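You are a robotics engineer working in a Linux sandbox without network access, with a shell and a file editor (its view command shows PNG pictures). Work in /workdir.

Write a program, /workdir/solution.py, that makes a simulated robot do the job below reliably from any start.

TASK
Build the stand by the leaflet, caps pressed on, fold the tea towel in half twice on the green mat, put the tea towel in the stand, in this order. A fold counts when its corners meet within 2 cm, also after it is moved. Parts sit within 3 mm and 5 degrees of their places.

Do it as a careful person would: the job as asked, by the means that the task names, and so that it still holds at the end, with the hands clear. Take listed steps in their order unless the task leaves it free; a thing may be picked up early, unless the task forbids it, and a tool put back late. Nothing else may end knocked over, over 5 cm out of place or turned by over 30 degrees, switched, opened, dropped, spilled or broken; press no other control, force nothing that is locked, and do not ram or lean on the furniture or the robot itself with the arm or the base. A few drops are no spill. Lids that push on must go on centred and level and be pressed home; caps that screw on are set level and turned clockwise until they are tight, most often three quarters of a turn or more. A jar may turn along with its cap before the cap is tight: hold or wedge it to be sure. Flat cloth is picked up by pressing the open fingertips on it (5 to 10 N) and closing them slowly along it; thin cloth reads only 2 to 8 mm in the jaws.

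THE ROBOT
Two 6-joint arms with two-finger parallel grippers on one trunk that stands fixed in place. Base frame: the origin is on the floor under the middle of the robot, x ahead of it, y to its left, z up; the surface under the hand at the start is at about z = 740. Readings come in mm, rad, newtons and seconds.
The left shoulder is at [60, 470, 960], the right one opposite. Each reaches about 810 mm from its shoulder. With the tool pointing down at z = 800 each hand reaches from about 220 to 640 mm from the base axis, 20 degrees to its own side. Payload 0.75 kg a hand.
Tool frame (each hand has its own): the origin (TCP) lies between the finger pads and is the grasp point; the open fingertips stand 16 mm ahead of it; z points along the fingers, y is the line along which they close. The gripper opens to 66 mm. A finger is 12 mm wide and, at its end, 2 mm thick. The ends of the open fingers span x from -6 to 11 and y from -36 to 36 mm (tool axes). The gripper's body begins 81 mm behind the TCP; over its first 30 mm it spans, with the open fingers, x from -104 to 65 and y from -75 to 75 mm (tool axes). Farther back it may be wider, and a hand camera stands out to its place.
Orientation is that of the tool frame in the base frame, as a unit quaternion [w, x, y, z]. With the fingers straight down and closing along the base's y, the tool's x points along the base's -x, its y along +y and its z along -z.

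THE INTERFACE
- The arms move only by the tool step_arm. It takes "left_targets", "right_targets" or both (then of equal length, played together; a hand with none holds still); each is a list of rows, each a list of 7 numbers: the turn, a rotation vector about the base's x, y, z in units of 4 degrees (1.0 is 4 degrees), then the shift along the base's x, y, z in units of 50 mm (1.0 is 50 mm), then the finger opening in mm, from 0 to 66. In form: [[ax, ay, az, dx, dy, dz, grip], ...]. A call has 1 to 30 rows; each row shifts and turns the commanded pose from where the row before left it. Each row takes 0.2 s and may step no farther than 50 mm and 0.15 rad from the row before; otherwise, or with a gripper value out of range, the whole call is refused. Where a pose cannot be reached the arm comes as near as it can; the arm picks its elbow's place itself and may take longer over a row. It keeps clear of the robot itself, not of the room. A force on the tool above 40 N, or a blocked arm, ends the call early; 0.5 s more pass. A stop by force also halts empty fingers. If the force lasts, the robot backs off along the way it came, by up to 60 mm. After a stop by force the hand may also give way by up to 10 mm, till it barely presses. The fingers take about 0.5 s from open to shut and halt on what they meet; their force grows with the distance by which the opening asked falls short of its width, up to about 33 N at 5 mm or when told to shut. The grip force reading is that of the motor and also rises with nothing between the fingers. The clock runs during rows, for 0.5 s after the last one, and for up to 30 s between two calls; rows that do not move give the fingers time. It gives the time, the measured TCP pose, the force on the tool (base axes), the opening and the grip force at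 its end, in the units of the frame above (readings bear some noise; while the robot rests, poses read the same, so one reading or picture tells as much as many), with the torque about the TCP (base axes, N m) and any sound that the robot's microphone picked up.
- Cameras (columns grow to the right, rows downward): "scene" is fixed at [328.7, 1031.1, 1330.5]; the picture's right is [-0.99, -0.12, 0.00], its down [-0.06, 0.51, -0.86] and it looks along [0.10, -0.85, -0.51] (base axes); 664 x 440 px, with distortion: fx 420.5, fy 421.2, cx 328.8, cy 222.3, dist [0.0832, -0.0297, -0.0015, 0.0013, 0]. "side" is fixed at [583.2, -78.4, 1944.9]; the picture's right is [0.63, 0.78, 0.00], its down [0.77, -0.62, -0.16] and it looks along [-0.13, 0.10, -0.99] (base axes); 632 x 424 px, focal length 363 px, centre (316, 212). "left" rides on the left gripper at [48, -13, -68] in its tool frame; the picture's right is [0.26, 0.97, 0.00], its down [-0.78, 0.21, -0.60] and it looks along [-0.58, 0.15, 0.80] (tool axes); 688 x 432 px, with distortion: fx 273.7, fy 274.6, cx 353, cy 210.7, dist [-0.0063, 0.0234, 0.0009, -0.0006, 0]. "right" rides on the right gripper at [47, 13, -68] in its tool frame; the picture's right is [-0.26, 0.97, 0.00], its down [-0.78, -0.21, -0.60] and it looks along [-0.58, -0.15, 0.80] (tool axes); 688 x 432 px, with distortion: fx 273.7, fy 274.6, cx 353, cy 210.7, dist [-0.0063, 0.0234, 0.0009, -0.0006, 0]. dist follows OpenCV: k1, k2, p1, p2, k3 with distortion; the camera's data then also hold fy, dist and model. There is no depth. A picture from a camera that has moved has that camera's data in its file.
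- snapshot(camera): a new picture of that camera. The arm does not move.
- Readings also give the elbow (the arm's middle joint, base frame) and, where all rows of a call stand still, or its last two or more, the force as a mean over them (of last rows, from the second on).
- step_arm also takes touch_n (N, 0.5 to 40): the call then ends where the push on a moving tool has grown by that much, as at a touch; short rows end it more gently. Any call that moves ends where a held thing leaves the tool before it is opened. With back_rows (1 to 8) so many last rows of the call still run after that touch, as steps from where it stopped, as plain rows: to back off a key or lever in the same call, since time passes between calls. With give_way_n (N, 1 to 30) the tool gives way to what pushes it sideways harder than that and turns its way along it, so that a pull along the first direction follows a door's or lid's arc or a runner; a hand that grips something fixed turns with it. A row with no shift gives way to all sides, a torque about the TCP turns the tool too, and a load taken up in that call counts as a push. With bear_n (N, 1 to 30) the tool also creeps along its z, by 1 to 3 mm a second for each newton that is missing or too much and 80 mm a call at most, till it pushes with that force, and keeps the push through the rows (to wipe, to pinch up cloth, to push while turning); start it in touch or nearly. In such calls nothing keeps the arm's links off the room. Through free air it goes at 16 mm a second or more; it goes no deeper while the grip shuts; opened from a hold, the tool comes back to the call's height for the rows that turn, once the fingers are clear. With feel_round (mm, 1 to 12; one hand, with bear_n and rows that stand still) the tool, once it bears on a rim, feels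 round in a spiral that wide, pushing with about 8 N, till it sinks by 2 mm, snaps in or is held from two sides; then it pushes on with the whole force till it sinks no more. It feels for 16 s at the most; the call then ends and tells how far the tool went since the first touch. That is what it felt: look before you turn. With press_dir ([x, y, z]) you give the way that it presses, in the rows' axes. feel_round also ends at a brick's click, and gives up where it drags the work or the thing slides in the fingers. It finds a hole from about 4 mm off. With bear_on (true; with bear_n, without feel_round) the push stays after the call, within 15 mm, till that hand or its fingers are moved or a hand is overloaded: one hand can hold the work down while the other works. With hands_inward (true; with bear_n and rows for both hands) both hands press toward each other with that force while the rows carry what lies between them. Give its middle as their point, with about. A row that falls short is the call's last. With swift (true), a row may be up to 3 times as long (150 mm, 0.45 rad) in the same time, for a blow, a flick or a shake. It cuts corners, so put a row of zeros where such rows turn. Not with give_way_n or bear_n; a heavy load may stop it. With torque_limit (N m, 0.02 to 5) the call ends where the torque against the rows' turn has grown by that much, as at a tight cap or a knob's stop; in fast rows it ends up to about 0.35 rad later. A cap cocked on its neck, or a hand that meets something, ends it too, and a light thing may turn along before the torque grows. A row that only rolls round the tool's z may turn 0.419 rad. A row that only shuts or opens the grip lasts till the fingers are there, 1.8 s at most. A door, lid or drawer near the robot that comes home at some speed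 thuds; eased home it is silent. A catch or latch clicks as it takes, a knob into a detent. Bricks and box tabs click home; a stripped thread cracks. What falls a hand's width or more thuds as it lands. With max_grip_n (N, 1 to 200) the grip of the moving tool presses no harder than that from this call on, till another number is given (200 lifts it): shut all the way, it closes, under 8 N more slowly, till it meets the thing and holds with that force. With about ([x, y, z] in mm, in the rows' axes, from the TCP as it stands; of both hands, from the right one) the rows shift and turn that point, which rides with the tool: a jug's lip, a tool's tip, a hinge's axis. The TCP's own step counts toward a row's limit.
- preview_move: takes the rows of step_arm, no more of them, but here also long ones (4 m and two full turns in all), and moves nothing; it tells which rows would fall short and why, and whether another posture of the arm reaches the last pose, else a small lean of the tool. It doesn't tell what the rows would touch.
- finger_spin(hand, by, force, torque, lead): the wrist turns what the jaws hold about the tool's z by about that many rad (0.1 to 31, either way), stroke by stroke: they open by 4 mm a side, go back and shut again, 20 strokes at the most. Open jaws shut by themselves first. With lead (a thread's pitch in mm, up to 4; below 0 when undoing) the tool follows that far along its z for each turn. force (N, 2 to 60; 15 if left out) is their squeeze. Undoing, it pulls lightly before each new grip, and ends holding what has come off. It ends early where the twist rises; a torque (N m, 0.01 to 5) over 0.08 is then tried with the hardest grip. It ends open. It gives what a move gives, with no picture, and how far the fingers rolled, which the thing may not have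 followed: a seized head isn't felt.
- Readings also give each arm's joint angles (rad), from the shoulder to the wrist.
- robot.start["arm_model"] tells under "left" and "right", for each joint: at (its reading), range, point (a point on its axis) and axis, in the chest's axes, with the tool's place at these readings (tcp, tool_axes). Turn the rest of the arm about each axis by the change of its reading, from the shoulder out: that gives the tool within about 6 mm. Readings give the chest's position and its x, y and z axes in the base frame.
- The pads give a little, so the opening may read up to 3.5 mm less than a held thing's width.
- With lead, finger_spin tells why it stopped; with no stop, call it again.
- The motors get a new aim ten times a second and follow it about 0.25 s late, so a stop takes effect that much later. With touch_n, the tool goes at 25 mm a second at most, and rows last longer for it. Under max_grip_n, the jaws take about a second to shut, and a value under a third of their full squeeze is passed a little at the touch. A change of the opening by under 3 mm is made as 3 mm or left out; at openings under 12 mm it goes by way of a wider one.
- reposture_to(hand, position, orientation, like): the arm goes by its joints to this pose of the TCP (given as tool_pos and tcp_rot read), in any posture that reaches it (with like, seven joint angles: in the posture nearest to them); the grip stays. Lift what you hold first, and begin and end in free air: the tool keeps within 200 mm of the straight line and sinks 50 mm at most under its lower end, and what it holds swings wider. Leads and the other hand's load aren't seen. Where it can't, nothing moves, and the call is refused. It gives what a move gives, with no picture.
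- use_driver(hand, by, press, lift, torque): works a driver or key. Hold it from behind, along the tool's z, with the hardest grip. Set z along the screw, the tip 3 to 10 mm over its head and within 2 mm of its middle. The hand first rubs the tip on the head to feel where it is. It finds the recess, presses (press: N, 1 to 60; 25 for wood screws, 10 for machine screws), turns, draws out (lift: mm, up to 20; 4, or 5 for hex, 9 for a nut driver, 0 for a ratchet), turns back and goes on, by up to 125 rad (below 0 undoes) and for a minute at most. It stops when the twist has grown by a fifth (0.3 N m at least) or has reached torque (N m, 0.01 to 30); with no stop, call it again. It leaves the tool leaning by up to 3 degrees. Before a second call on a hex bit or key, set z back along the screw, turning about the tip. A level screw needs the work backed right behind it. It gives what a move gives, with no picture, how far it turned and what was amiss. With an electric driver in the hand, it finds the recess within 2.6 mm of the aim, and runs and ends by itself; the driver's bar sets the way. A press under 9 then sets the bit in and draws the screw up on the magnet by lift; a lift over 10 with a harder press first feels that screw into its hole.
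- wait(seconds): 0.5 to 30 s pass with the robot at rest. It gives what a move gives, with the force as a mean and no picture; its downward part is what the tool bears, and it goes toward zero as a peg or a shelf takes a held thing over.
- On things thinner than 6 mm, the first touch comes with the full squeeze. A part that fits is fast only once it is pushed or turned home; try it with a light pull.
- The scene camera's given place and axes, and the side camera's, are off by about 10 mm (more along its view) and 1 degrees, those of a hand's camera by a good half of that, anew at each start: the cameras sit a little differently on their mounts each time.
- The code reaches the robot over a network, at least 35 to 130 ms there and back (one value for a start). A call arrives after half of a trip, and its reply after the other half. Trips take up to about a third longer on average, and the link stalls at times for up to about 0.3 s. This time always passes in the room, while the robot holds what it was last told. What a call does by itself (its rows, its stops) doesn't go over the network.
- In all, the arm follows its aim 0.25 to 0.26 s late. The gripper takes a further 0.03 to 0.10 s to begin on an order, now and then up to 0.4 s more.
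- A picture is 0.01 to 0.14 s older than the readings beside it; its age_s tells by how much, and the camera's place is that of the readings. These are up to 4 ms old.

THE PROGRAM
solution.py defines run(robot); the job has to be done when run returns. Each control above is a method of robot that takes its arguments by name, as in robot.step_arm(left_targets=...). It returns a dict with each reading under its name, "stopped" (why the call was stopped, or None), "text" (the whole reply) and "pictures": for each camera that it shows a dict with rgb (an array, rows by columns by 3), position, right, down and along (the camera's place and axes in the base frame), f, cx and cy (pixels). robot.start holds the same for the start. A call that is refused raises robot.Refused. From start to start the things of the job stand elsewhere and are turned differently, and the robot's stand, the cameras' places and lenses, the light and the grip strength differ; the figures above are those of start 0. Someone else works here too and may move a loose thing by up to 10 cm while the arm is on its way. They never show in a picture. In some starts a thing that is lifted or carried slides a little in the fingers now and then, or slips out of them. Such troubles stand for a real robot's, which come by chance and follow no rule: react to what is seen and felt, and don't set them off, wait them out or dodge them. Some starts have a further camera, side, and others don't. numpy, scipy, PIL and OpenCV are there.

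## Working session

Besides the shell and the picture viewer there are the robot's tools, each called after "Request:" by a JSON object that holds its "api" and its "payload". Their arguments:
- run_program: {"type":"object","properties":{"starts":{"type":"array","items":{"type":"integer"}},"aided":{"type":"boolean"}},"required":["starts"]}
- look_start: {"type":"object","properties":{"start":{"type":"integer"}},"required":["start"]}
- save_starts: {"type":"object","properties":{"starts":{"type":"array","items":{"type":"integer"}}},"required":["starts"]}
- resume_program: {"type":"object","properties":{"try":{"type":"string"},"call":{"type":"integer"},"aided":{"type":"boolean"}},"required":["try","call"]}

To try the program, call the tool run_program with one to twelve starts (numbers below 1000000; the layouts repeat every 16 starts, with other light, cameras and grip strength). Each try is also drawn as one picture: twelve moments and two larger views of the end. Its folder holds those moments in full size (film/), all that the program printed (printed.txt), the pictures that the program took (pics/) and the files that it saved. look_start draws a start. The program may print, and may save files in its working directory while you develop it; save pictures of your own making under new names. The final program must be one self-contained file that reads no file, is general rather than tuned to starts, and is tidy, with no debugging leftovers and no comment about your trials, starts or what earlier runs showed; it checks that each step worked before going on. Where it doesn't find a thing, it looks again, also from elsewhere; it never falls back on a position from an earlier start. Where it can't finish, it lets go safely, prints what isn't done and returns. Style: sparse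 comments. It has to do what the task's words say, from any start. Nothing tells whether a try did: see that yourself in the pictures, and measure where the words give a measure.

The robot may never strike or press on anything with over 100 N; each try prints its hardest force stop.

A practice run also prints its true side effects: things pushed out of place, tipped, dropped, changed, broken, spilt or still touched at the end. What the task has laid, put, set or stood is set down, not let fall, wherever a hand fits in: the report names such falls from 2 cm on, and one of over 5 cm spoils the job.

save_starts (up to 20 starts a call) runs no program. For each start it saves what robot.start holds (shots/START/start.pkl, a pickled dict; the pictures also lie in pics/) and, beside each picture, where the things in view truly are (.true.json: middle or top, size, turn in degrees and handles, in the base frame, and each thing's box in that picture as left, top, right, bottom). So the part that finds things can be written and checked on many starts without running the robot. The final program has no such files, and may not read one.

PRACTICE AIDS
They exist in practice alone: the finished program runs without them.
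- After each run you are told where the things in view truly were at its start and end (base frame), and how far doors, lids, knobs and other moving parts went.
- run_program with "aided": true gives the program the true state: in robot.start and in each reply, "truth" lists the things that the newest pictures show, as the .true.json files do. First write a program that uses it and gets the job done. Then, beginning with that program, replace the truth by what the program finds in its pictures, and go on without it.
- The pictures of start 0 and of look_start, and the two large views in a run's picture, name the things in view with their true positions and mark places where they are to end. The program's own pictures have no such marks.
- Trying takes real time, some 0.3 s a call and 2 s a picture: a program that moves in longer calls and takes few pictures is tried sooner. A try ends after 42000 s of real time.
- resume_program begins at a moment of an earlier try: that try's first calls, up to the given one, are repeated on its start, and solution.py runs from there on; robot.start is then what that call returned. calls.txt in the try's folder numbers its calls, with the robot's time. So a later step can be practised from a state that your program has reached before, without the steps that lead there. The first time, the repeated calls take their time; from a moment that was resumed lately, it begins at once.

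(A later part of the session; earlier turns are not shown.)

```bash
cd /workdir && cat src/e_find.py
```

```text
# ---------------------------------------------------------------- the parts and how they are found

SLAT_WIDTH, SLAT_HEIGHT, HOLE, HOLE_INSET = 18.0, 11.0, 4.85, 10.0
BASE, TRAY = TABLE + 12.0, TABLE + 9.0
DOWEL_X, DOWEL_Y, DOWEL, RED_TOP, WOOD_TOP = 130.0, 100.0, 3.95, 55.0, 67.0
CAP_HEIGHT, SIGN_TOP, SIGN_GRIP, SLATS_TOP = 19.0, 53.0, 31.0, 44.0
MAT, TOWEL, STRIP, FOLDED = np.array([[170.0, 240.0], [140.0, 200.0], [70.0, 200.0], [70.0, 100.0]])
BAND = 35.5
HALF_TURN = frame(axes=rz(np.pi))


class Bar:
    """A kind of slat, or the same on its edge. Its frame lies in the middle of its underside, with x along it."""

    def __init__(self, name, colour, length, sign=(), tipped=False):
        self.name, self.colour, self.length, self.tipped = name, colour, length, tipped
        width, self.height = (SLAT_HEIGHT, SLAT_WIDTH) if tipped else (SLAT_WIDTH, SLAT_HEIGHT)
        self.span = length - 2 * HOLE_INSET
        self.block = np.array([[-length / 2, -width / 2, 0], [length / 2, width / 2, self.height]])
        self.holes = np.array([[side * self.span / 2, 0, self.height] for side in (-1, 1)])
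        self.shape = Shape([self.block, *sign], rings=[] if tipped else [(*hole, HOLE) for hole in self.holes])


LONG, SHORT = Bar('long slat', WOOD, 280.0), Bar('short slat', TEAL, 220.0)
TIPPED = {bar: Bar('tipped ' + bar.name, bar.colour, bar.length, tipped=True) for bar in (LONG, SHORT)}
BOARD = Bar('price board', DARK, 220.0, [[[-80, -3.8, SLAT_HEIGHT], [80, 3.8, SIGN_TOP]]])
FALLEN = Bar('fallen price board', DARK, 220.0, [[[-80, 5.5, 2], [80, SIGN_TOP - 5.5, 9]]], tipped=True)


def discs(*profile):
    return np.concatenate([ring(0, 0, z, radius, np.arange(28) * np.pi / 14)[0] for z, radius in profile])


# The cap's frame lies in its middle, with z toward its head; the stub's lies in the top of a red dowel.
CAP = [discs((-9.5, 11), (4, 11)), discs((4, 11), (6.5, 12), (8.5, 11.3), (9.5, 9.3))]
STUB = [discs((SLATS_TOP - RED_TOP, DOWEL), (-1, DOWEL), (0, DOWEL - 0.8))]


def stand_shape(screens=()):
    """The stand's frame lies in the middle of the base's top, with x toward the wooden dowels."""
    rods = [(x, y, 0, WOOD_TOP if x > 0 else RED_TOP, DOWEL) for x in (-DOWEL_X, DOWEL_X) for y in (-DOWEL_Y, DOWEL_Y)]
    return Shape([[[-143, -113, -12], [143, 113, 0]]], rods, screens=screens)


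def share_of(colour, points, shots):
    """Which share of the points has that colour, going by the pictures that see them."""
    seen = np.array([shot.colour_at(points) for shot in shots])
    return (seen == colour).sum(0).sum(-1) / np.maximum((seen > 0).sum(0).sum(-1), 1)


def best_rectangle(chart, merits, half_x, half_y, band, step):
    """The level pose (height zero) of the rectangle with the most merit just inside it and the least just outside.

    Also gives the share of its outline that the merits bear out.
    """
    reach = int((np.hypot(half_x, half_y) + band) / chart.cell)
    x, y = np.meshgrid(*[np.arange(-reach, reach + 1) * chart.cell] * 2)
    peaks = []
    for turn in rad(np.arange(-90, 90, step)):
        c, s = np.cos(turn), np.sin(turn)
        out = np.maximum(np.abs(c * x + s * y) - half_x, np.abs(c * y - s * x) - half_y)
        mask = (-np.clip(2 * out / chart.cell, -1, 1) * (np.abs(out) < band)).astype(np.float32)
        merit = cv2.filter2D(merits.astype(np.float32), -1, mask, borderType=cv2.BORDER_CONSTANT) / np.abs(mask).sum()
        peaks.append((merit.max(), turn, chart.place(np.unravel_index(merit.argmax(), merit.shape)[::-1])))
    share, turn, spot = max(peaks, key=lambda peak: peak[0])
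    return frame(at_height(spot, 0), rz(turn)), share


def find_holes(shot, chart, z):
    """Dark spots in wood or teal: (colour, place)."""
    holes, turns = [], np.arange(8) * np.pi / 4
    green = lookup(shot.smooth[..., 1] * shot.clear, chart.pixels(shot, z))
    around = np.sort([np.roll(green, (6.8 / chart.cell * toward(turn)[:2]).round().astype(int), (1, 0))
                      for turn in turns], axis=0)
    depth = cv2.GaussianBlur(green, (0, 0), 2.2 / chart.cell) / (around[1:4].mean(0) + 1)
    lowest = (depth == cv2.erode(depth, np.ones((11, 11)))) & (depth < 0.9) & (around[0] > 0)
    for spot in chart.place(np.argwhere(lowest)[:, ::-1]):
        rim = shot.colour_at(ring(*spot, z, 7.0, turns)[0])
        if shot.colour_at([[*spot, z]])[0] not in (UNSEEN, RED):
            holes += [(colour, at_height(spot, z)) for colour in (WOOD, TEAL) if (rim == colour).sum() >= 5]
    return holes


def slat_guesses(shot, bar, holes):
    """Poses in which the bar might lie, going by two of the holes, or by one and the edges that run from it."""
    eye, line = shot.camera[:3, 3], np.linspace(12, bar.span - 40, 30)[:, None]
    for first, second in itertools.combinations(holes, 2):
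        scale = bar.span / norm(second - first)
        middle = eye + scale * ((first + second) / 2 - eye) - SLAT_HEIGHT * UP
        if -8 < middle[2] - TABLE < 35 and share_of(bar.colour, first + line * unit(second - first), [shot]) > 0.6:
            yield frame(middle, rz(bearing(second - first)))
    axes = np.array([rz(turn) for turn in rad(np.arange(0, 360, 0.5))])
    for spot in holes:
        lanes = [spot + line * axes[:, None, :, 0] + side * axes[:, None, :, 1] for side in (-13, -5, 5, 13)]
        shades = [lookup(shot.smooth * shot.clear[..., None], shot.project(lane)) for lane in lanes]
        seen = np.min(shades, axis=(0, 3)) > 0
        steps = [np.minimum(norm(a - b, axis=2) / (norm(a + b, axis=2) + 1), 0.08) for a, b in (shades[:2], shades[2:])]
        filled = np.minimum(share_of(bar.colour, lanes[1], [shot]), share_of(bar.colour, lanes[2], [shot]))
        best = (filled + (seen * sum(steps)).sum(1) / (seen.sum(1) + 3)).argmax()
        for level in (TABLE, TRAY) if filled[best] > 0.7 else ():
            hole = eye + (spot - eye) * (level + SLAT_HEIGHT - eye[2]) / (spot[2] - eye[2])
            yield frame(hole + bar.span / 2 * axes[best, :, 0] - SLAT_HEIGHT * UP, axes[best])


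def find_slats(shots, low, high):
    """The slats that lie flat in a region: (bar, pose, merit), best first. One end may be covered."""
    chart, found = Chart(low, high, 1.0), []
    every = {shot: find_holes(shot, chart, TRAY + 7) for shot in shots}
    marks = {shot: shot.project([spot for _, spot in holes]) for shot, holes in every.items() if holes}
    for shot, holes in every.items():
        for bar in (LONG, SHORT):
            spine, spread = np.linspace(*bar.holes, 30), np.array([2, 2, 2, 0.1, 0.5, 1])
            for guess in slat_guesses(shot, bar, [spot for colour, spot in holes if colour == bar.colour]):
                pose, support = fit(bar.shape, guess, [shot], spread)
                if support > 0.5 and len(shots) > 1:
                    pose, support = fit(bar.shape, pose, shots, spread)
                colours = np.array([other.colour_at(apply(pose, spine)) for other in shots])
                if support > 0.5 and (colours == bar.colour).any(0).sum() > 10:
                    matched = sum(any(norm(pixels - other.project(hole), axis=1).min() < 4 for other, pixels in marks.items())
                                  for hole in apply(pose, bar.holes))
                    found.append((bar, pose, support * np.sqrt(np.mean(colours.any(0))) * (0.6 + 0.2 * matched)))
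    return distinct(found)


def tipped_guesses(shot, bar):
    """Where a tipped slat might be, going by straight lines with a strip of its colour and size beside them: (bar, pose, merit)."""
    eye, along = shot.camera[:3, 3], np.arange(-bar.length, bar.length, 2.0)
    lines = [cv2.createLineSegmentDetector().detect(shot.rgb[..., channel] * shot.clear)[0] for channel in (0, 2)]
    window = np.pad(np.pad(np.full(int(bar.span / 2), 2 / bar.span), 10), 10, constant_values=-0.04)
    for first, second in shot.on_plane(np.concatenate(lines), TRAY + 14).reshape(-1, 2, 3):
        if norm(second - first) < 70 or norm((first - eye)[:2]) > 400:
            continue
        line = frame((first + second) / 2, rz(bearing(second - first)))
        line = line @ frame([0, np.sign(apply(inverse(line), eye)[1]) * SLAT_HEIGHT / 2, 0])
        _, aside, above = apply(inverse(line), eye)
        across = np.sign(aside) * np.array([-8.5, 0, 8.5, 8.5 + bar.height * abs(aside) / above])
        lanes = apply(line, np.stack(np.broadcast_arrays(along, across[:, None], 0), -1))
        shades, colours = lookup(shot.smooth, shot.project(lanes)), shot.colour_at(lanes[1])
        steps = norm(shades - shades[1], axis=2) / (norm(shades + shades[1], axis=2) + 1)
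        merits = np.tanh(np.minimum(steps[0], steps[2:].max(0)) / 0.07) * (colours == bar.colour)
        merits = np.convolve(np.where(colours == UNSEEN, 0.5, merits), window, 'same')
        if merits.max() > 0.5:
            yield bar, line @ frame([along[merits.argmax()], 0, -bar.height]), 0.7 * merits.max()


def find_tipped(shot, bar, guess):
    """The tipped slat near guess, going by the holes that it shows to a slanted view, and its merit."""
    eye, holes, depths = shot.camera[:3, 3], [], []
    x, y = np.meshgrid(np.arange(-50, 50, 0.5), np.arange(-20, 20, 0.5))
    for end in (-1, 1):
        spots = apply(guess, np.stack([x + end * bar.span / 2, y, 0 * x + bar.height / 2], -1))
        green = cv2.GaussianBlur(lookup(shot.smooth[..., 1], shot.project(spots)), (0, 0), 3)
        coloured = np.uint8(shot.colour_at(spots) == bar.colour)
        solid = green * coloured * cv2.dilate(cv2.erode(coloured, np.ones((9, 9))), np.ones((29, 29)))
        depth = 1 - (green + 1) / (np.minimum(np.roll(solid, 15, 1), np.roll(solid, -15, 1)) + 1)
        holes.append(spots.reshape(-1, 3)[depth.argmax()])
        depths.append(depth.max())
    first, second = eye + (holes - eye) * bar.span / norm(holes[1] - holes[0])
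    pose = frame((first + second) / 2, rz(bearing(second - first)))
    pose = pose @ frame([0, -4 * np.sign(apply(inverse(pose), eye)[1]), -bar.height / 2])
    say('   tipped', pose[:3, 3], np.array(depths))  #dev
    return pose, 3 * min(depths) * (-8 < pose[2, 3] - TABLE < 50)


def distinct(found):
    slats = []
    for bar, pose, merit in sorted(found, key=lambda slat: -slat[2]):
        if not any(lies_along(bar, pose, other, 14 if merit > 0.7 else 24) for _, other, _ in slats):
            slats.append((bar, pose, merit))
    return slats


def lies_along(bar, pose, other, within):
    ends = apply(inverse(other) @ pose, bar.holes)
    return abs(ends[:, 1].mean()) < within and abs(ends[:, 0].mean()) < bar.span / 2 and np.ptp(ends[:, 1]) < 50


def find_board(shot, bar, near):
    """The price board, standing or fallen, within reach of a pose, and its merit. Standing, its lettering faces its own y."""
    grey = shot.smooth.max(2)
    dark = (grey < 0.42 * np.percentile(grey[shot.clear > 0], 90)) & (shot.colours == DARK)
    merits = (2.0 * cv2.morphologyEx(dark.astype(np.uint8), cv2.MORPH_CLOSE, np.ones((9, 9))) - 1) * shot.clear
    chart, half = Chart(near[:2, 3] - 250, near[:2, 3] + 250, 2.0), (80, 27) if bar is FALLEN else (108, 14)
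    level = raised(best_rectangle(chart, lookup(merits, chart.pixels(shot, near[2, 3] + 15)), *half, 14, 1.0)[0], near[2, 3])
    guesses = ([pose @ frame([0, -21, 0]) for pose in (level, level @ HALF_TURN)] if bar is FALLEN
               else [level @ frame([0, across, 0]) for across in range(-15, 16, 3)])
    guesses = [search(bar.shape, guess, [shot], np.array([6, 1.5, 0, 0, 0, 1.5]), 1500) for guess in guesses]
    options = [fit(bar.shape, guess, [shot], np.array([2, 2, 2, 0.1, 0.3, 1])) for guess in guesses]
    pose, support = max(options, key=lambda option: (merits * shot.cover(bar.shape.corners, option[0])).sum())
    filled = merits[shot.cover(bar.shape.corners, pose) > 0].mean()
    if bar is FALLEN:
        return pose, filled * (support > 0.25)
    side = np.sign(apply(inverse(pose), shot.camera[:3, 3])[1])
    face = apply(pose, [[x, 3.8 * side, z] for x in range(-70, 70, 2) for z in range(22, 44, 2)])
    shades = lookup(grey, shot.project(face))
    lettered = np.mean(shades > 1.6 * np.percentile(shades, 25)) > 0.06
    say('   board', pose[:3, 3], support, float(np.mean(shades > 1.6 * np.percentile(shades, 25))))  #dev
    return pose if lettered == (side > 0) else pose @ HALF_TURN, support * (filled > 0.6)


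def squared(held):
    """The pose in the hand that the pads give a bar: midway between them and parallel to them."""
    along, across = unit(held[:3, 0] * [1, 0, 1]), np.sign(held[1, 1]) * np.array([0, 1, 0])
    return frame(held[:3, 3] * [1, 0, 1], np.c_[along, across, np.cross(along, across)])


def pivoted(held, angle):
    pads = np.array([1.0, 0.0, 11.0])
    return frame(pads, ry(angle)) @ shifted(held, -pads)


def pivot_by_edges(shot, bar, held):
    fits = [fit(Shape([bar.block]), shot.tool @ pivoted(held, rad(angle)), [shot], np.array([0.01, 0.3, 0.01, 0.01, 5, 0.3]))
            for angle in (-6, -3, 0, 3, 6)]
    return turn_of(inverse(shot.tool) @ max(fits, key=lambda option: option[1])[0] @ inverse(held))[1]


def pivot_by_hole(shot, bar, held, near):
    angles = near + rad(np.arange(-3.5, 3.5, 0.04))
    lanes = [[-np.sign(held[0, 0]) * (bar.span / 2 + x), np.sign(held[1, 1]) * y, SLAT_HEIGHT]
             for x in range(-9, 10) for y in (-7, -4, -3, -2, -1, 0, 1)]
    pixels = shot.project([apply(shot.tool @ pivoted(held, angle), lanes) for angle in angles])
    colours = lookup(shot.smooth * shot.arm.tint, pixels).reshape(len(angles), 19, -1, 3)
    hole = colours[:, 6:13].mean(1)
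    rim = np.minimum(np.minimum(colours[:, :4].mean(1), colours[:, 15:].mean(1)), hole[:, :1])
    # A finger, which has no colour, may hide a part of the hole.
    depth = (np.maximum(rim - hole, 0)[..., 1] * (np.ptp(rim, axis=2) > 20)).mean(1) / colours[..., 1].max()
    return angles[depth.argmax()] if depth.max() > 0.04 else np.nan


def pivot_in_hand(before, shot, bar, held):
    """How far a held slat has turned between the pads since the picture before: roughly, and finely if its hole is seen."""
    if bar is BOARD:
        return 0.0, 0.0
    rough = pivot_by_edges(shot, bar, held) - pivot_by_edges(before, bar, held)
    fine = pivot_by_hole(shot, bar, held, rough) - pivot_by_hole(before, bar, held, 0)
    say('      pivot', float(deg(rough)), float(deg(fine)))  #dev
    return rough, fine


def find_stand(shots, mat, level, low, high):
    """The rough pose of the stand, built up to level, and whether its red dowels are where that puts them."""
    chart = Chart(low, high, 3.0)
    colours = chart.colours(shots, BASE + level / 2)
    merits = 1.0 * np.isin(colours, (PALE, TEAL)) - np.isin(colours, (WOOD, GREEN, RED))
    merits = np.where(on_mat(chart, mat, 25), -1, merits)
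    pose = raised(best_rectangle(chart, merits, 143, 91 if level else 113, 20, 2.0)[0], BASE)
    shape = stand_shape([[[-139, -109, 0], [139, 109, level]]] if level else ())
    pose = search(shape, pose, shots, np.array([10, 14, 0, 0, 0, 3]), 20000)
    pose, _ = fit(shape, pose, shots, np.array([3, 3, 2, 0.2, 0.2, 1]))
    shafts = [[-DOWEL_X, y, z] for y in (-DOWEL_Y, DOWEL_Y) for z in np.arange(level + 3, RED_TOP, 3)]
    pose = max((pose, pose @ HALF_TURN), key=lambda option: share_of(RED, apply(option, shafts), shots))
    return pose, share_of(RED, apply(pose, shafts), shots)


def solid_red(red, scale):
    """The parts of a red mask, at scale pixels to the mm, that are as broad as a cap; printed lines are not."""
    _, labels, stats, _ = cv2.connectedComponentsWithStats((~red).astype(np.uint8), connectivity=4)
    filled = (red | (stats[labels, cv2.CC_STAT_AREA] < 80 * scale ** 2)).astype(np.uint8)
    size = int(8 * scale) * 2 + 1
    core = cv2.morphologyEx(filled, cv2.MORPH_OPEN, cv2.getStructuringElement(cv2.MORPH_ELLIPSE, (size, size)))
    return filled & cv2.dilate(core, np.ones((int(scale) * 2 + 1,) * 2))


def find_caps(shots, low, high, level=TRAY + 8):
    """Rough places of the red blobs of a cap's size."""
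    chart, caps = Chart(low, high, 1.0), []
    for shot in shots:
        colours = lookup(shot.colours, chart.pixels(shot, level), cv2.INTER_NEAREST)
        _, _, stats, middles = cv2.connectedComponentsWithStats(solid_red(colours == RED, 1.0))
        for area, spot in zip(stats[1:, cv2.CC_STAT_AREA], chart.place(middles[1:])):
            if area < 1400:
                caps.append((norm(spot - shot.camera[:2, 3]), at_height(spot, level)))
    kept = []
    for _, spot in sorted(caps, key=lambda cap: cap[0]):
        if all(norm(spot - other) > 22 for other in kept):
            kept.append(spot)
    return kept


def red_near(shot, centre, reach):
    red, green, _ = shot.tinted()
    return (red > 1.55 * green + 4) & (shot.clear * shot.cover([discs((-reach, reach), (reach, reach))], frame(centre)) > 0)


def match(solids, pose, shots, blobs, steps):
    """Moves pose along x, y, z and about z until its outlines best cover the blobs; returns it and the overlap."""
    def overlap(pose):
        masks = [shot.cover(solids, pose) & shot.clear for shot in shots]
        both = sum(cv2.countNonZero(mask & blob) for mask, blob in zip(masks, blobs))
        return both / max(sum(map(cv2.countNonZero, masks + blobs)) - both, 1)

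    blobs, best = [blob.astype(np.uint8) for blob in blobs], -1.0
    moves = [move for move in np.r_[np.diag(steps), -np.diag(steps)] if move.any()]
    for share in (1, 0.5, 0.25, 0.1, 0.05):
        for _ in range(12):
            options = [frame(pose[:3, 3] + share * move[:3], rz(rad(share * move[3])) @ pose[:3, :3]) for move in moves]
            score, option = max(((overlap(option), option) for option in [pose] + options), key=lambda pair: pair[0])
            if score <= best:
                break
            best, pose = score, option
    return pose, best


def hole_seen(shots, face):
    """Above zero if a cap's face, whose z points out of it, shows a dark middle, and below zero if it shows none."""
    slant, shot = max(((unit(apply(inverse(face), shot.camera[:3, 3]))[2], shot) for shot in shots), key=lambda pair: pair[0])
    middle, rest = (lookup(shot.smooth[..., 0], shot.project(apply(face, discs((0, radius))))) for radius in (2, 7.5))
    return np.clip(0.85 - np.percentile(middle, 25) / (np.median(rest) + 1), -0.15, 0.15) * (slant > 0.3)


def cap_pose(shots, spot):
    """The pose of the cap at spot, upright, on its side or on its head, and how well it fits."""
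    def merit(option):
        pose, overlap = option
        foot, head = (hole_seen(shots, pose @ frame(axes=rx(turn)) @ frame(CAP_HEIGHT / 2 * UP)) for turn in (np.pi, 0))
        return overlap + 0.15 * (foot - head) + 0.015 * (pose[2, 2] > 0.9)

    blobs = [solid_red(red_near(shot, spot, 26), shot.lens[0, 0] / norm(spot - shot.camera[:3, 3])) for shot in shots]
    upright = match(CAP, frame(spot), shots, blobs, [3, 3, 3, 0])
    options = [match(CAP, frame(upright[0][:3, 3], axes), shots, blobs, [1, 1, 1, turn])
               for axes, turn in [(rx(np.pi), 0)] + [(rz(rad(turn)) @ ry(rad(86)), 15) for turn in range(0, 360, 60)]]
    say('   cap', np.array([option[1] for option in [upright] + options]), np.array([merit(option) for option in [upright] + options]))  #dev
    return max(upright, *options, key=merit)


def find_mat(shots):
    chart = Chart((200, -520), (780, 460), 4.0)
    colours = chart.colours(shots, TABLE)
    return raised(best_rectangle(chart, 1.0 * (colours == GREEN) - (colours == WOOD), *MAT, 20, 2.0)[0], CLOTH)


def on_mat(chart, mat, inset):
    return (np.abs(apply(inverse(mat), np.stack([chart.x, chart.y, 0 * chart.x], -1))[..., :2]) < MAT - inset).all(-1)


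class ClothView:
    """Tells cloth from what it lies on in some pictures. Poses of cloth are level."""

    level, region = CLOTH, ((150, -480), (780, 460))

    def __init__(self, shots, mat):
        self.shots, self.mat = shots, mat

    def merits(self, chart):
        colours = chart.colours(self.shots, self.level)
        cloth = np.isin(colours, (PALE, RED)) | on_mat(chart, self.mat, 6) & np.isin(colours, (WOOD, DARK))
        return np.select([cloth, colours == UNSEEN], [1, 0], -1).astype(np.float32)

    def whole(self, half, ahead=0.0):
        """The rectangle of cloth with these half sizes, x pointing roughly ahead, and how well it fits."""
        chart = Chart(*self.region, 3.0)
        pose, share = best_rectangle(chart, self.merits(chart), *half, 24, 2.0)
        return raised(pose if pose[:3, 0] @ toward(ahead) > 0 else pose @ HALF_TURN, self.level), share

    def corner(self, guess, side, legs, reach, turns=12):
        """The corner near guess, where the edge that x points out of meets the one on the given side, and how clear it is.

        legs are the lengths of the two edges to go by.
        """
        size = max(legs) + 1.5 * reach + 10
        chart, peaks = Chart(guess[:2, 3] - size, guess[:2, 3] + size, 1.0), []
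        merits = self.merits(chart)
        x, y = np.meshgrid(*[np.arange(-leg - reach - 6, reach + 7) for leg in legs[::-1]], indexing='ij')
        spots, near = np.stack([x + 0.5, side * (y + 0.5), 0 * x], -1), np.maximum(np.abs(x), np.abs(y)) <= reach
        for turn in rad(np.arange(-turns, turns + 1, 1.5)):
            pose = guess @ frame(axes=rz(turn))
            seen = lookup(merits, chart.cells(apply(pose, spots - [0.5, side * 0.5, 0])), cv2.INTER_NEAREST)
            shares = []
            for axis, leg in enumerate(legs):
                steps = np.mean([(np.roll(seen, k, axis) > 0) & (np.roll(seen, -1 - k, axis) < 0) for k in range(5)], axis=0)
                total = np.cumsum(steps, 1 - axis)
                shares.append((total - np.roll(total, leg, 1 - axis)) / leg)
            merit = np.sqrt(np.maximum(shares[0] * shares[1], 0)) * near
            peaks.append((merit.max(), pose @ frame(spots.reshape(-1, 3)[merit.argmax()])))
        share, pose = max(peaks, key=lambda peak: peak[0])
        return pose, share

    def covered(self, corner, side):
        """For what length each edge of a corner, first the one that x points out of, borders on neither mat nor table."""
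        chart, along = Chart(corner[:2, 3] - 100, corner[:2, 3] + 100, 1.0), np.arange(-80.0, 12)
        edges = [[[12, side * y, 0] for y in along], [[x, side * 12, 0] for x in along]]
        colours = lookup(chart.colours(self.shots, CLOTH), chart.cells(apply(corner, edges)), cv2.INTER_NEAREST)
        return np.isin(colours, (DARK, PALE)).sum(1)

    def shortfall(self, corner):
        """Where along the y of a corner the pile ends, and how far its top layer, told by the red band, stops short of that."""
        along, found = np.arange(-95.0, 30), []
        for inset in (14, 24, 34):
            spots = apply(corner, np.stack(np.broadcast_arrays(np.arange(-3.0, 4)[:, None] - inset, along, 3.0), -1))
            colours = self.shots[0].colour_at(spots)
            cloth = np.flatnonzero(np.isin(colours, (PALE, RED, WOOD)).mean(0) > 0.5)
            band = np.flatnonzero(np.convolve((colours == RED).mean(0), np.ones(8), 'valid') > 6.8)
            if len(cloth) and len(band):
                end = along[cloth[np.argmax(np.r_[np.diff(cloth), 99] > 8)]]
                found.append((end, end - along[band[0]] - BAND))
        return max(found, key=lambda pair: pair[1]) if found else (0, np.inf)

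    def ledge(self, corner):
        """How far the top layer, told by its shadow, stops short of the pile's edge along the x of a corner."""
        shot, across, found = self.shots[0], np.arange(-60, 25, 0.5), []
        spots = apply(corner, np.stack(np.broadcast_arrays(across, -np.arange(4.0, 24)[:, None], 3.0), -1))
        shade = cv2.GaussianBlur(np.log(lookup(shot.smooth[..., 2], shot.project(spots)) + 20), (0, 0), sigmaX=0.8, sigmaY=1.5)
        lengthwise, crosswise = np.abs(np.gradient(shade, 1.0, 0.5))
        colours = shot.colour_at(spots)
        edges = (crosswise > 0.035 + 0.7 * cv2.dilate(lengthwise, np.ones((3, 1)))) & (cv2.erode(colours, np.ones((7, 7))) != UNSEEN)
        for edge, cloth in zip(edges, np.isin(colours, (PALE, RED, WOOD))):
            if edge.any() and cloth.any():
                found.append(across[cloth][np.argmax(np.r_[np.diff(across[cloth]), 99] > 4)] - across[edge.argmax()])
        return np.median(found or [0])


class StandView(ClothView):
    """Cloth in the stand, whose floor is pale too, but greyer."""

    level = BASE + 1.0

    def __init__(self, shots, mat, stand):
        super().__init__(shots, mat)
        self.region = stand[:2, 3] - 210, stand[:2, 3] + 210
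        for shot in shots:
            _, green, blue = (np.log(cv2.GaussianBlur(channel, (0, 0), 1)) for channel in shot.tinted())
            floor = shot.cover([list(itertools.product((-118, 0, 118), (-88, 88), [0]))], stand) > 0
            dim = np.percentile(green, 97) - green
            grey = (shot.colours == PALE) & (dim > 0.03) & (green - blue < np.maximum(0.085, 0.073 + 0.06 * dim))
            shot.colours[grey | ~floor & np.isin(shot.colours, (WOOD, DARK))] = GREEN
```

```bash
cd /workdir/dev && ./lg.sh "TROUBLE|passed its limit|thud" 147 | cut -c1-200 | head -30; grep -a -n -E "SLATS|BAR (long|short)|DRAG|TAKE|TROUBLE" ../runs/147_start280/log.txt | sed -n '1,200p' | tail -75 | head -40| cut -c1-200; python3 t126.py 147_start280 | tail -12; cat t97.py; cat lib.py
```

```text
== 147_start270
   STOP stopped in row 6 (right hand): the held thing left the tool; the commanded pose is now the measured one []
TROUBLE 186 a move was stopped: stopped in row 6 (right hand): the held thing left the tool; the commanded pose is now the measured one | add fetch_and_mount mount check_stand look travel move move_to
   STOP stopped in row 5 (right hand): the held thing left the tool; the commanded pose is now the measured one []
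TROUBLE 605 a move was stopped: stopped in row 5 (right hand): the held thing left the tool; the commanded pose is now the measured one | add fetch_and_mount mount check_stand look travel move move_to
   STOP stopped in row 3 (right hand): it sank and bears again, or is held from two sides; the commanded pose is now the measured one []
   STOP stopped in row 3 (right hand): it sank and bears again, or is held from two sides; the commanded pose is now the measured one []
   STOP stopped in row 1 (left hand): the held thing left the tool; the commanded pose is now the measured one []
   STOP stopped in row 2 (left hand): the held thing left the tool; the commanded pose is now the measured one []
   STOP stopped in row 9 (left hand): the held thing left the tool; the commanded pose is now the measured one []
   STOP stopped in row 1 (right hand): the held thing left the tool; the commanded pose is now the measured one []
== 147_start271
   STOP stopped in row 3 (left hand): the force on the tool passed its limit at 45 N (the readings are from after the stop); the commanded pose is now the measured one []
TROUBLE 198 the left hand missed a long slat | add fetch_and_mount pass_slat hand_over take
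   STOP stopped in row 3 (right hand): it sank and bears again, or is held from two sides; the commanded pose is now the measured one []
TROUBLE 706 the base of the stand was not found | add_cap set_cap measure_stand survey_stand
   STOP stopped in row 1 (left hand): the held thing left the tool; the commanded pose is now the measured one []
   STOP stopped in row 9 (left hand): the held thing left the tool; the commanded pose is now the measured one []
   STOP stopped in row 24 (right hand): the held thing left the tool; the commanded pose is now the measured one []
== 147_start272
   STOP stopped in row 3 (right hand): it sank and bears again, or is held from two sides; the commanded pose is now the measured one []
   STOP stopped in row 1 (left hand): the held thing left the tool; the commanded pose is now the measured one []
   STOP stopped in row 9 (left hand): the held thing left the tool; the commanded pose is now the measured one []
   STOP stopped in row 9 (right hand): the held thing left the tool; the commanded pose is now the measured one []
== 147_start273
   STOP stopped in row 3 (right hand): it sank and bears again, or is held from two sides; the commanded pose is now the measured one []
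   STOP stopped in row 3 (right hand): it sank and bears again, or is held from two sides; the commanded pose is now the measured one []
   STOP stopped in row 9 (left hand): the held thing left the tool; the commanded pose is now the measured one []
   STOP stopped in row 1 (left hand): the held thing left the tool; the commanded pose is now the measured one []
   STOP stopped in row 1 (left hand): the held thing left the tool; the commanded pose is now the measured one []
39:TAKE right price board 7.0 [-0.28 -2.45 46.71] [-0.  0.]
68:SLATS l(298,393,750)0.99 l(341,393,749)0.99 l(427,392,749)0.99 s(598,430,749)0.97 s(556,431,749)0.97 s(470,431,748)0.96 s(514,459,748)0.96 l(745,374,740)0.93 [494.93 266.07 757.   537.69 267.55 757
70:BAR long slat [298.54 393.85 749.7 ] 89.51 0.98 2
71:TAKE left long slat 16.9 [ 0.08  3.66 19.27] [-0.  0.]
73:BAR long slat [287.52  -5.78 741.18] -89.63 0.98 1
75:TAKE right long slat 16.9 [-2.71 -1.69 19.33] [-0.  0.]
97:BAR long slat [341.4  393.33 749.95] 89.5 0.98 2
98:TAKE left long slat 16.9 [-0.6   1.82 20.16] [-0.  0.]
100:BAR long slat [287.    -4.92 740.95] 90.23 0.98 1
101:TAKE right long slat 16.9 [-1.05 -1.58 19.66] [-0.  0.]
123:BAR short slat [470.35 432.11 749.51] 89.54 0.97 2
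124:TAKE left short slat 16.9 [-0.3   2.02 19.54] [-0.  0.]
126:BAR short slat [287.17  -2.82 741.07] 90.38 0.96 1
129:TAKE right short slat 16.9 [-1.52 -1.05 18.89] [-0.  0.]
148:BAR short slat [514.76 460.01 749.57] 84.57 0.95 2
149:TAKE left short slat 16.9 [-1.16  2.48 19.88] [-0.  0.]
151:BAR short slat [286.69  -4.93 740.82] 90.14 0.96 1
152:TAKE right short slat 16.9 [-2.31 -2.19 19.05] [-0.  0.]
173:BAR long slat [427.17 392.35 749.78] -90.47 0.99 1
174:TAKE left long slat 16.9 [ 1.05  2.18 19.88] [-0.  0.]
176:BAR long slat [287.26  -5.25 741.23] 90.27 0.98 1
179:TAKE right long slat 16.9 [-1.58 -1.33 19.  ] [-0.  0.]
202:BAR long slat [745.03 375.16 741.17] 56.81 0.94 1
206:DRAG [745.03 375.16 741.17] [-41.84  27.37  -0.  ] [-2.3   0.9  -1.58] [-3.5 -0.1  7.8]
209:BAR long slat [755.58 465.98 741.1 ] 49.37 0.95 1
211:BAR long slat [754.93 464.76 741.29] 49.26 0.94 1
215:DRAG [754.93 464.76 741.29] [-60.61  52.21  -0.  ] [ 0.04 -2.14  3.61] [-3.2 -0.8  7.1]
218:BAR long slat [694.31 516.97 741.29] 49.26 0.0 0
220:BAR long slat [694.31 516.97 741.29] 49.26 0.0 0
222:BAR long slat [694.31 516.97 741.29] 49.26 0.0 0
223:TROUBLE 400 a long slat is not where it was | add fetch_and_mount pass_slat measure
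242:SLATS s(599,431,748)0.95 s(556,431,748)0.94 l(691,510,743)0.52 [497.14 269.56 757.   536.84 271.7  757.  ]
304:BAR long slat [691.84 510.42 743.19] -122.36 0.0 0
306:BAR long slat [691.84 510.42 743.19] -122.36 0.0 0
308:BAR long slat [691.84 510.42 743.19] -122.36 0.0 0
309:TROUBLE 492 a long slat is not where it was | add fetch_and_mount pass_slat measure
328:SLATS s(599,430,749)0.92 s(555,431,749)0.91 l(656,490,745)0.55 [495.59 269.23 757.   536.67 271.82 757.  ]
390:BAR long slat [656.95 490.61 745.5 ] -122.54 0.0 0
392:BAR long slat [656.95 490.61 745.5 ] -122.54 0.0 0
394:BAR long slat [656.95 490.61 745.5 ] -122.54 0.0 0
155 bar ('long ', (278, -3, 745), -89.0)
183 stand ('long ', (463, -480, 757), -159.0)
225 stand ('long ', (392, -293, 757), -159.0)
243 bar ('short', (278, 0, 745), -89.0)
251 ref ('short', (277, -1, 746), -89.0)
267 stand ('short', (550, -340, 768), -69.0)
310 stand ('short', (306, -432, 768), -69.0)
357 stand ('long ', (462, -480, 779), -159.0)
370 rake ('long ', (767, 457, 748), 58.0)
377 bar ('long ', (740, 472, 745), 50.0)
388 rake ('long ', (742, 470, 749), 50.0)
395 bar ('long ', (679, 518, 750), 58.0)
from lib import *
r=sys.argv[1]; a,b=map(int,sys.argv[2:4])
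S=[s for s in shots(r) if a<=s.n<=b and s.arm.name==(sys.argv[4] if len(sys.argv)>4 else s.arm.name)]
for s in S: print(s.n,s.tag,[(t['name'][:5],t['centre'],t['yaw']) for t in s.truth if 'centre' in t and t['centre'][1]<-150 and t['name'][:3] not in ('tea','pri')])
grid([s.rgb for s in S][:6],cols=2,labels=[s.n for s in S],scale=0.8)
import sys,glob,types,pickle,numpy as np,cv2
sol=types.ModuleType('sol'); sys.modules['sol']=sol
exec(compile(''.join(open(f).read() for f in sorted(glob.glob('/workdir/src/*.py'))),'/workdir/dev/_all.py','exec'),sol.__dict__)
open('/workdir/dev/_all.py','w').write(''.join(open(f).read() for f in sorted(glob.glob('/workdir/src/*.py'))))
from sol import *
np.set_printoptions(precision=2,suppress=True,linewidth=200)
def start(s): return pickle.load(open(f'/workdir/shots/{s%16}/start.pkl','rb'))
def rundir(r): return glob.glob(f'/workdir/runs/{r}')[0] if '/' not in r else r
def records(r,kind=None):
    out=[]
    with open(rundir(r)+'/log.pkl','rb') as f:
        while True:
            try: e=pickle.load(f)
            except Exception: break
            if kind is None or e[0]==kind:
                un=lambda x: x if x.ndim==3 else cv2.imdecode(x,1)[...,::-1].copy()
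                if e[0]=='shot': e[4]['rgb']=un(e[4]['rgb'])
                if e[0]=='peek': e=e[:3]+(un(e[3]),)
                out.append(e)
    return out
_S0=None
_T={}
def tints(r):
    if r not in _T:
        S=shots(r,'cal',False); _T[r]={}
        for h in ('left','right'):
            Q=[s for s in S if s.arm.name==h]
            if Q:
                for s in Q: s.arm=Q[0].arm
                balance(Q[0].arm,Q,np.array([430,0,741.])); _T[r][h]=Q[0].arm.tint
    return _T[r]
PAL=np.array([[0,0,0],[70,70,70],[255,0,0],[0,200,220],[0,130,0],[220,160,60],[255,255,255]],np.uint8)
def shots(r,tag=None,tint=True):
    global _S0
    _S0=_S0 or start(0); out=[]
    E=records(r,'shot'); last={e[3]:e[5] for e in E}
    for _,n,t,h,pic,err,mount,op,truth in E:
        if not err.any(): err=last[h]
        if tag is not None and not t.startswith(tag): continue
        a=Arm(h,_S0); a.errors=err; a.mount=mount; a.opening=op
        a.tint=[e for e in E if e[3]==h][-1][4]['tint'] if 'tint' in pic else tints(r).get(h,a.tint) if tint else a.tint
        s=Shot(pic,a); s.tag=t; s.n=n; s.truth=truth; out.append(s)
    return out
def grid(ims,fn='/workdir/view/a.png',cols=2,scale=1,labels=None):
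    ims=[np.ascontiguousarray(i if i.ndim==3 else np.dstack([i]*3)) for i in ims]
    if scale!=1: ims=[cv2.resize(i,None,fx=scale,fy=scale,interpolation=cv2.INTER_AREA if scale<1 else cv2.INTER_CUBIC) for i in ims]
    H=max(i.shape[0] for i in ims);W=max(i.shape[1] for i in ims)
    out=np.zeros((H*((len(ims)+cols-1)//cols),W*min(cols,len(ims)),3),np.uint8)
    for k,i in enumerate(ims):
        y,x=k//cols*H,k%cols*W; out[y:y+i.shape[0],x:x+i.shape[1]]=i
        if labels: cv2.putText(out,str(labels[k]),(x+3,y+14),0,0.5,(255,255,0),1)
    cv2.imwrite(fn,out[:,:,::-1])
def dots(im,uv,c=(0,255,0),r=1):
    for u in np.reshape(uv,(-1,2)):
        if np.abs(u).max()<3000: cv2.circle(im,(int(round(u[0]*16)),int(round(u[1]*16))),int(r*16),c,-1,cv2.LINE_AA,4)
def truth_things(s):
    import json
    seen={}
    for f in glob.glob(f'/workdir/shots/{s%16}/pics/*.true.json'):
        for t in json.load(open(f))['things']: seen[(t['name'],tuple(t.get('centre',t.get('top'))))]=t
    return list(seen.values())
def overlay(s,things):
    im=s.rgb.copy()
    for t in things:
        if 'centre' not in t or 'yaw' not in t: continue
        T=frame(t['centre'],rz(rad(t['yaw'])))
        if 'slat' in t['name'] and 'board' not in t['name']:
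            L=t['size'][0]/2; dots(im,s.project(apply(T,[[a*L,b*9,5.5] for a in(-1,1) for b in (-1,1)]+[[L-10,0,5.5],[10-L,0,5.5]])),(255,0,255))
        if t['name']=='stand':
            dots(im,s.project(apply(T,[[a*113,b*143,-27.5] for a in(-1,1) for b in (-1,1)]+[[a*100,b*130,z] for a in(-1,1) for b in (-1,1) for z in (-27.5,39.5)])),(0,0,255))
        if t['name']=='dowel cap': dots(im,s.project(apply(T,[[0,0,9.5]])),(0,255,0))
    return im
def peeks(r,cam='scene',box=None): 
    E=[e for e in records(r,'peek') if e[2]==cam]
    return [e[3] if box is None else e[3][box[1]:box[3],box[0]:box[2]] for e in E],[e[1] for e in E]
def draw_fit(im,shape,pose,s):
    c,m,p=edge_profiles(shape,pose,s,4)
    if not len(c): return im
    o,w=edge_offsets(c,0.8); good=(np.abs(o)<1)&(w>0.4); k=im.shape[1]/s.rgb.shape[1]
    uv=(s.project(apply(pose,p))+0.5)*k-0.5
    dots(im,uv[good],(0,255,0),0.8); dots(im,uv[~good],(255,0,255),0.8); return im
def xyy(p): return np.r_[p[:3,3],deg(bearing(p[:3,0]))]
def ortho(s,c,half,cell=0.33,z=741.,gain=True):
    """top view: x up, y left"""
    hx,hy=(half,half) if np.isscalar(half) else half
    x,y=np.meshgrid(np.arange(c[0]+hx,c[0]-hx,-cell),np.arange(c[1]+hy,c[1]-hy,-cell),indexing='ij')
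    return lookup(s.rgb,s.project(np.stack([x,y,0*x+z],-1)),cv2.INTER_CUBIC)
def towel_of(s):
    for t in s.truth or []:
        if t['name']=='tea towel': return np.array(t['own_corners'])
def raw_records(r):
    with open(rundir(r)+'/log.pkl','rb') as f:
        while True:
            try: yield pickle.load(f)
            except Exception: return
def shot_of(e):
    global _S0
    _S0=_S0 or start(0)
    _,n,t,h,pic,err,mount,op,truth=e
    pic=dict(pic); pic['rgb']=pic['rgb'] if pic['rgb'].ndim==3 else cv2.imdecode(pic['rgb'],1)[...,::-1].copy()
    a=Arm(h,_S0); a.errors=err; a.mount=mount; a.opening=op; a.tint=pic['tint']
    s=Shot(pic,a); s.tag=t; s.n=n; s.truth=truth; return s
```

```bash
cd /workdir/dev && cat > t130.py <<'EOF'
from lib import *
r=sys.argv[1]; N=list(map(int,sys.argv[2:]))
S=[shot_of(e) for e in raw_records(r) if e[0]=='shot' and N[0]<=e[1]<=N[1]]
for s in S[:6]: print(s.n,s.tag,s.arm.name)
grid([s.rgb for s in S][:6],cols=2,labels=[s.n for s in S],scale=0.9)
EOF
python3 t130.py 147_start280 360 400
```

```text
362 bar left
365 lane left
370 rake left
377 bar left
380 bar left
383 lane left
```

View /workdir/view/a.png

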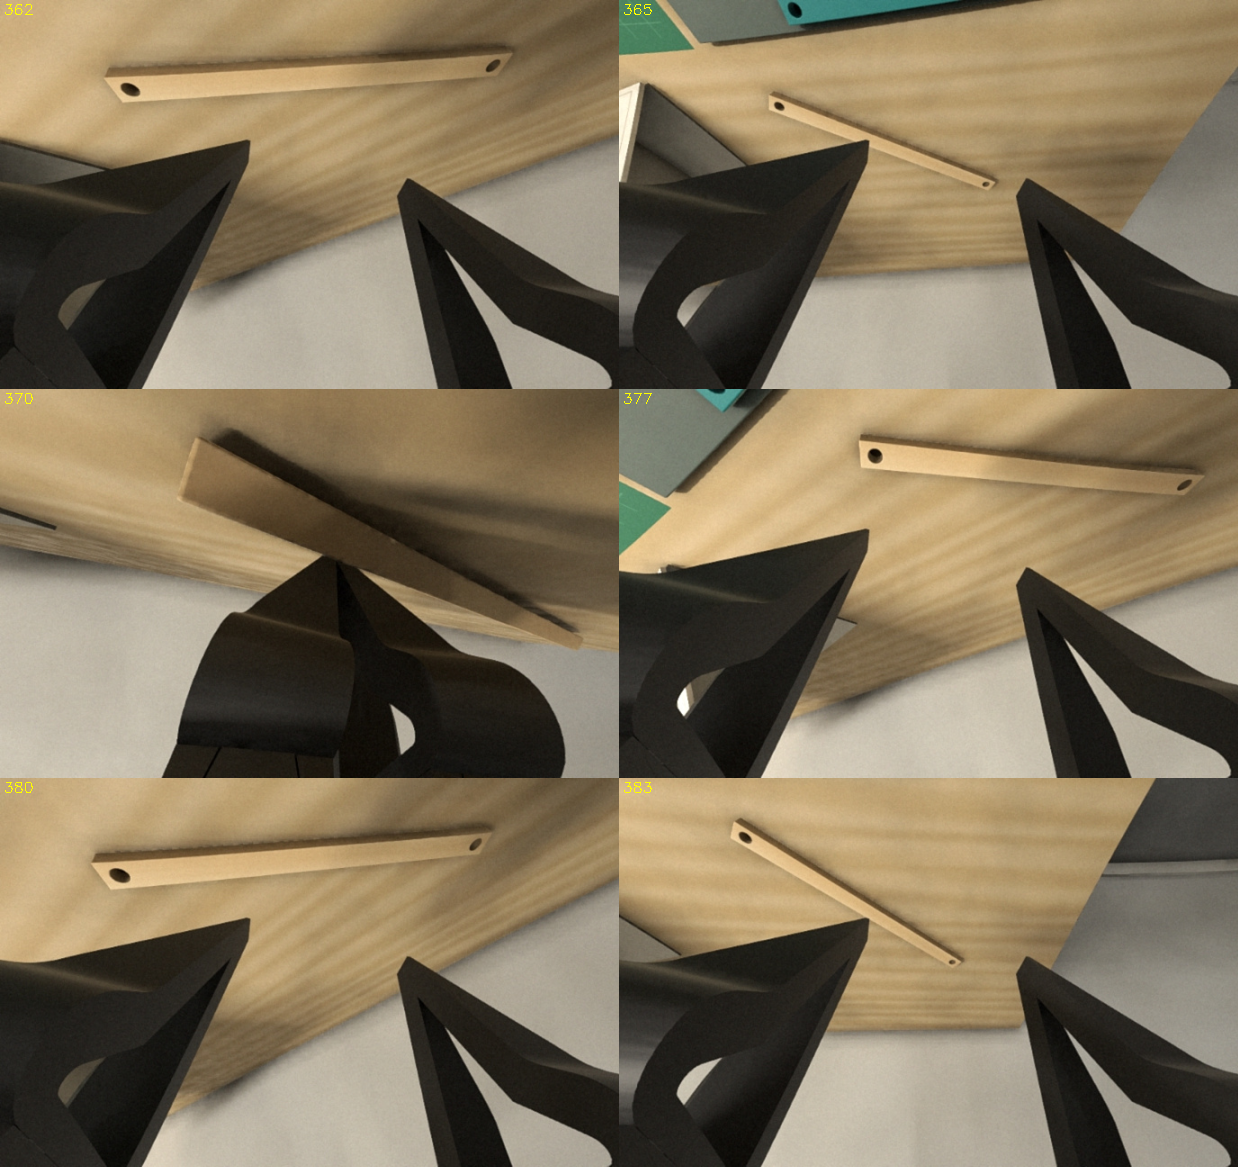

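```bash
cd /workdir/dev && python3 t130.py 147_start280 385 420
```

```text
388 rake left
395 bar left
398 bar left
400 bar left
405 stand right
407 stand right
```

View /workdir/view/a.png

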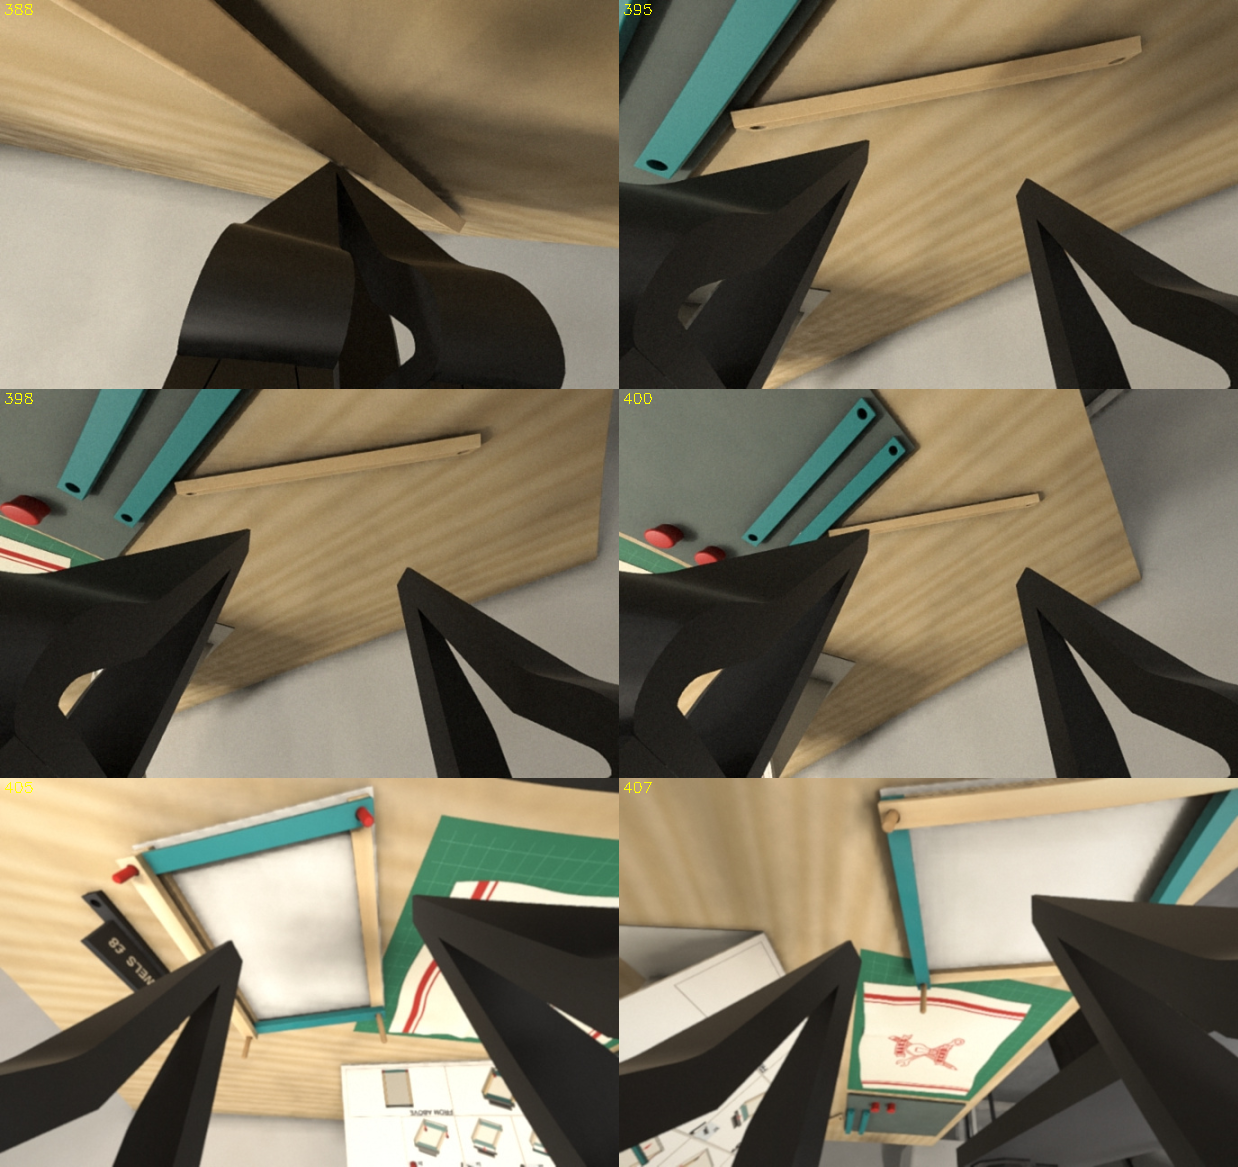

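```bash
cd /workdir/dev && grep -a -n -E "SLATS|BAR|tipped" ../runs/147_start280/log.txt | awk -F: '$1>240 && $1<480' | grep -E "\[ ?(6[3-9]|7[0-4])[0-9]\.[0-9]* +(4[5-9]|5)" | cut -c1-160 | head -20; cat t124.py
```

```text
244:   tipped [696.29 527.8  747.17] [0.31 0.05]
245:BAR tipped long slat [696.29 527.8  747.17] -122.76 0.14 1
247:   tipped [698.04 528.1  748.12] [0.35 0.04]
248:BAR tipped long slat [696.29 527.8  747.17] -122.76 0.14 1
250:   tipped [694.5  516.8  758.14] [0.12 0.08]
251:BAR tipped long slat [694.5  516.8  758.14] -120.89 0.23 1
253:   tipped [695.97 510.39 762.44] [0.1  0.42]
254:BAR tipped long slat [695.97 510.39 762.44] -122.33 0.29 1
304:BAR long slat [691.84 510.42 743.19] -122.36 0.0 0
306:BAR long slat [691.84 510.42 743.19] -122.36 0.0 0
308:BAR long slat [691.84 510.42 743.19] -122.36 0.0 0
378:   tipped [695.56 527.94 747.88] [0.31 0.04]
379:BAR tipped long slat [695.56 527.94 747.88] -122.7 0.12 1
381:   tipped [698.64 528.21 746.37] [0.35 0.05]
382:BAR tipped long slat [698.64 528.21 746.37] -123.36 0.16 1
384:   tipped [706.15 534.62 737.38] [0.13 0.02]
385:BAR tipped long slat [698.64 528.21 746.37] -123.36 0.16 1
387:   tipped [698.59 509.19 750.25] [0.1  0.25]
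388:BAR tipped long slat [698.59 509.19 750.25] -122.37 0.3 1
390:BAR long slat [656.95 490.61 745.5 ] -122.54 0.0 0
from lib import *
import re
rng=np.random.default_rng(0)
for d in sorted(glob.glob('/workdir/runs/13[6-9]*')+glob.glob('/workdir/runs/14*')):
    try: L=open(d+'/log.txt').read().split('\n')
    except: continue
    ns={int(L[i-1].split()[1]):L[i+1] for i,l in enumerate(L) if l.startswith('   tipped')}
    if not ns: continue
    out=[]
    for e in raw_records(d):
        if e[0]=='shot' and e[1] in list(ns)[:4] and e[8]:
            s=shot_of(e); bar=LONG if 'long' in ns[e[1]] else SHORT
            T=[t for t in s.truth if t['name']==bar.name and 70<t.get('tilt',0)<110]
            if not T: continue
            t=T[0]; true=frame(np.array(t['centre'])-9*UP,rz(rad(t['yaw'])))
            p,m=find_tipped(s,TIPPED[bar],true@frame(rng.normal(size=3)*[10,3,3]))
            out.append('%s %.1f'%((inverse(true)@p)[:3,3].round(),m))
    print(d[14:],*out)
```

```bash
cd /workdir/dev && sed -n 242,254p ../runs/147_start280/log.txt | cut -c1-80 | grep -a -v -E "BAR|tipped"; python3 - <<'EOF'
from lib import *
S=[shot_of(e) for e in raw_records('147_start280') if e[0]=='shot' and 430<=e[1]<=460 and e[2]=='bar'][:4]
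grid([s.rgb for s in S],cols=2,labels=[s.n for s in S],scale=1)
EOF
```

```text
SLATS s(599,431,748)0.95 s(556,431,748)0.94 l(691,510,743)0.52 [497.14 269.56 75
   shot 438 left bar t 774.3 [631.61 555.77 903.69]
   shot 440 left bar t 775.7 [636.41 553.94 935.42]
   shot 442 left bar t 777.5 [671.32 511.74 884.37]
   shot 444 left bar t 779.5 [666.63 467.87 903.05]
```

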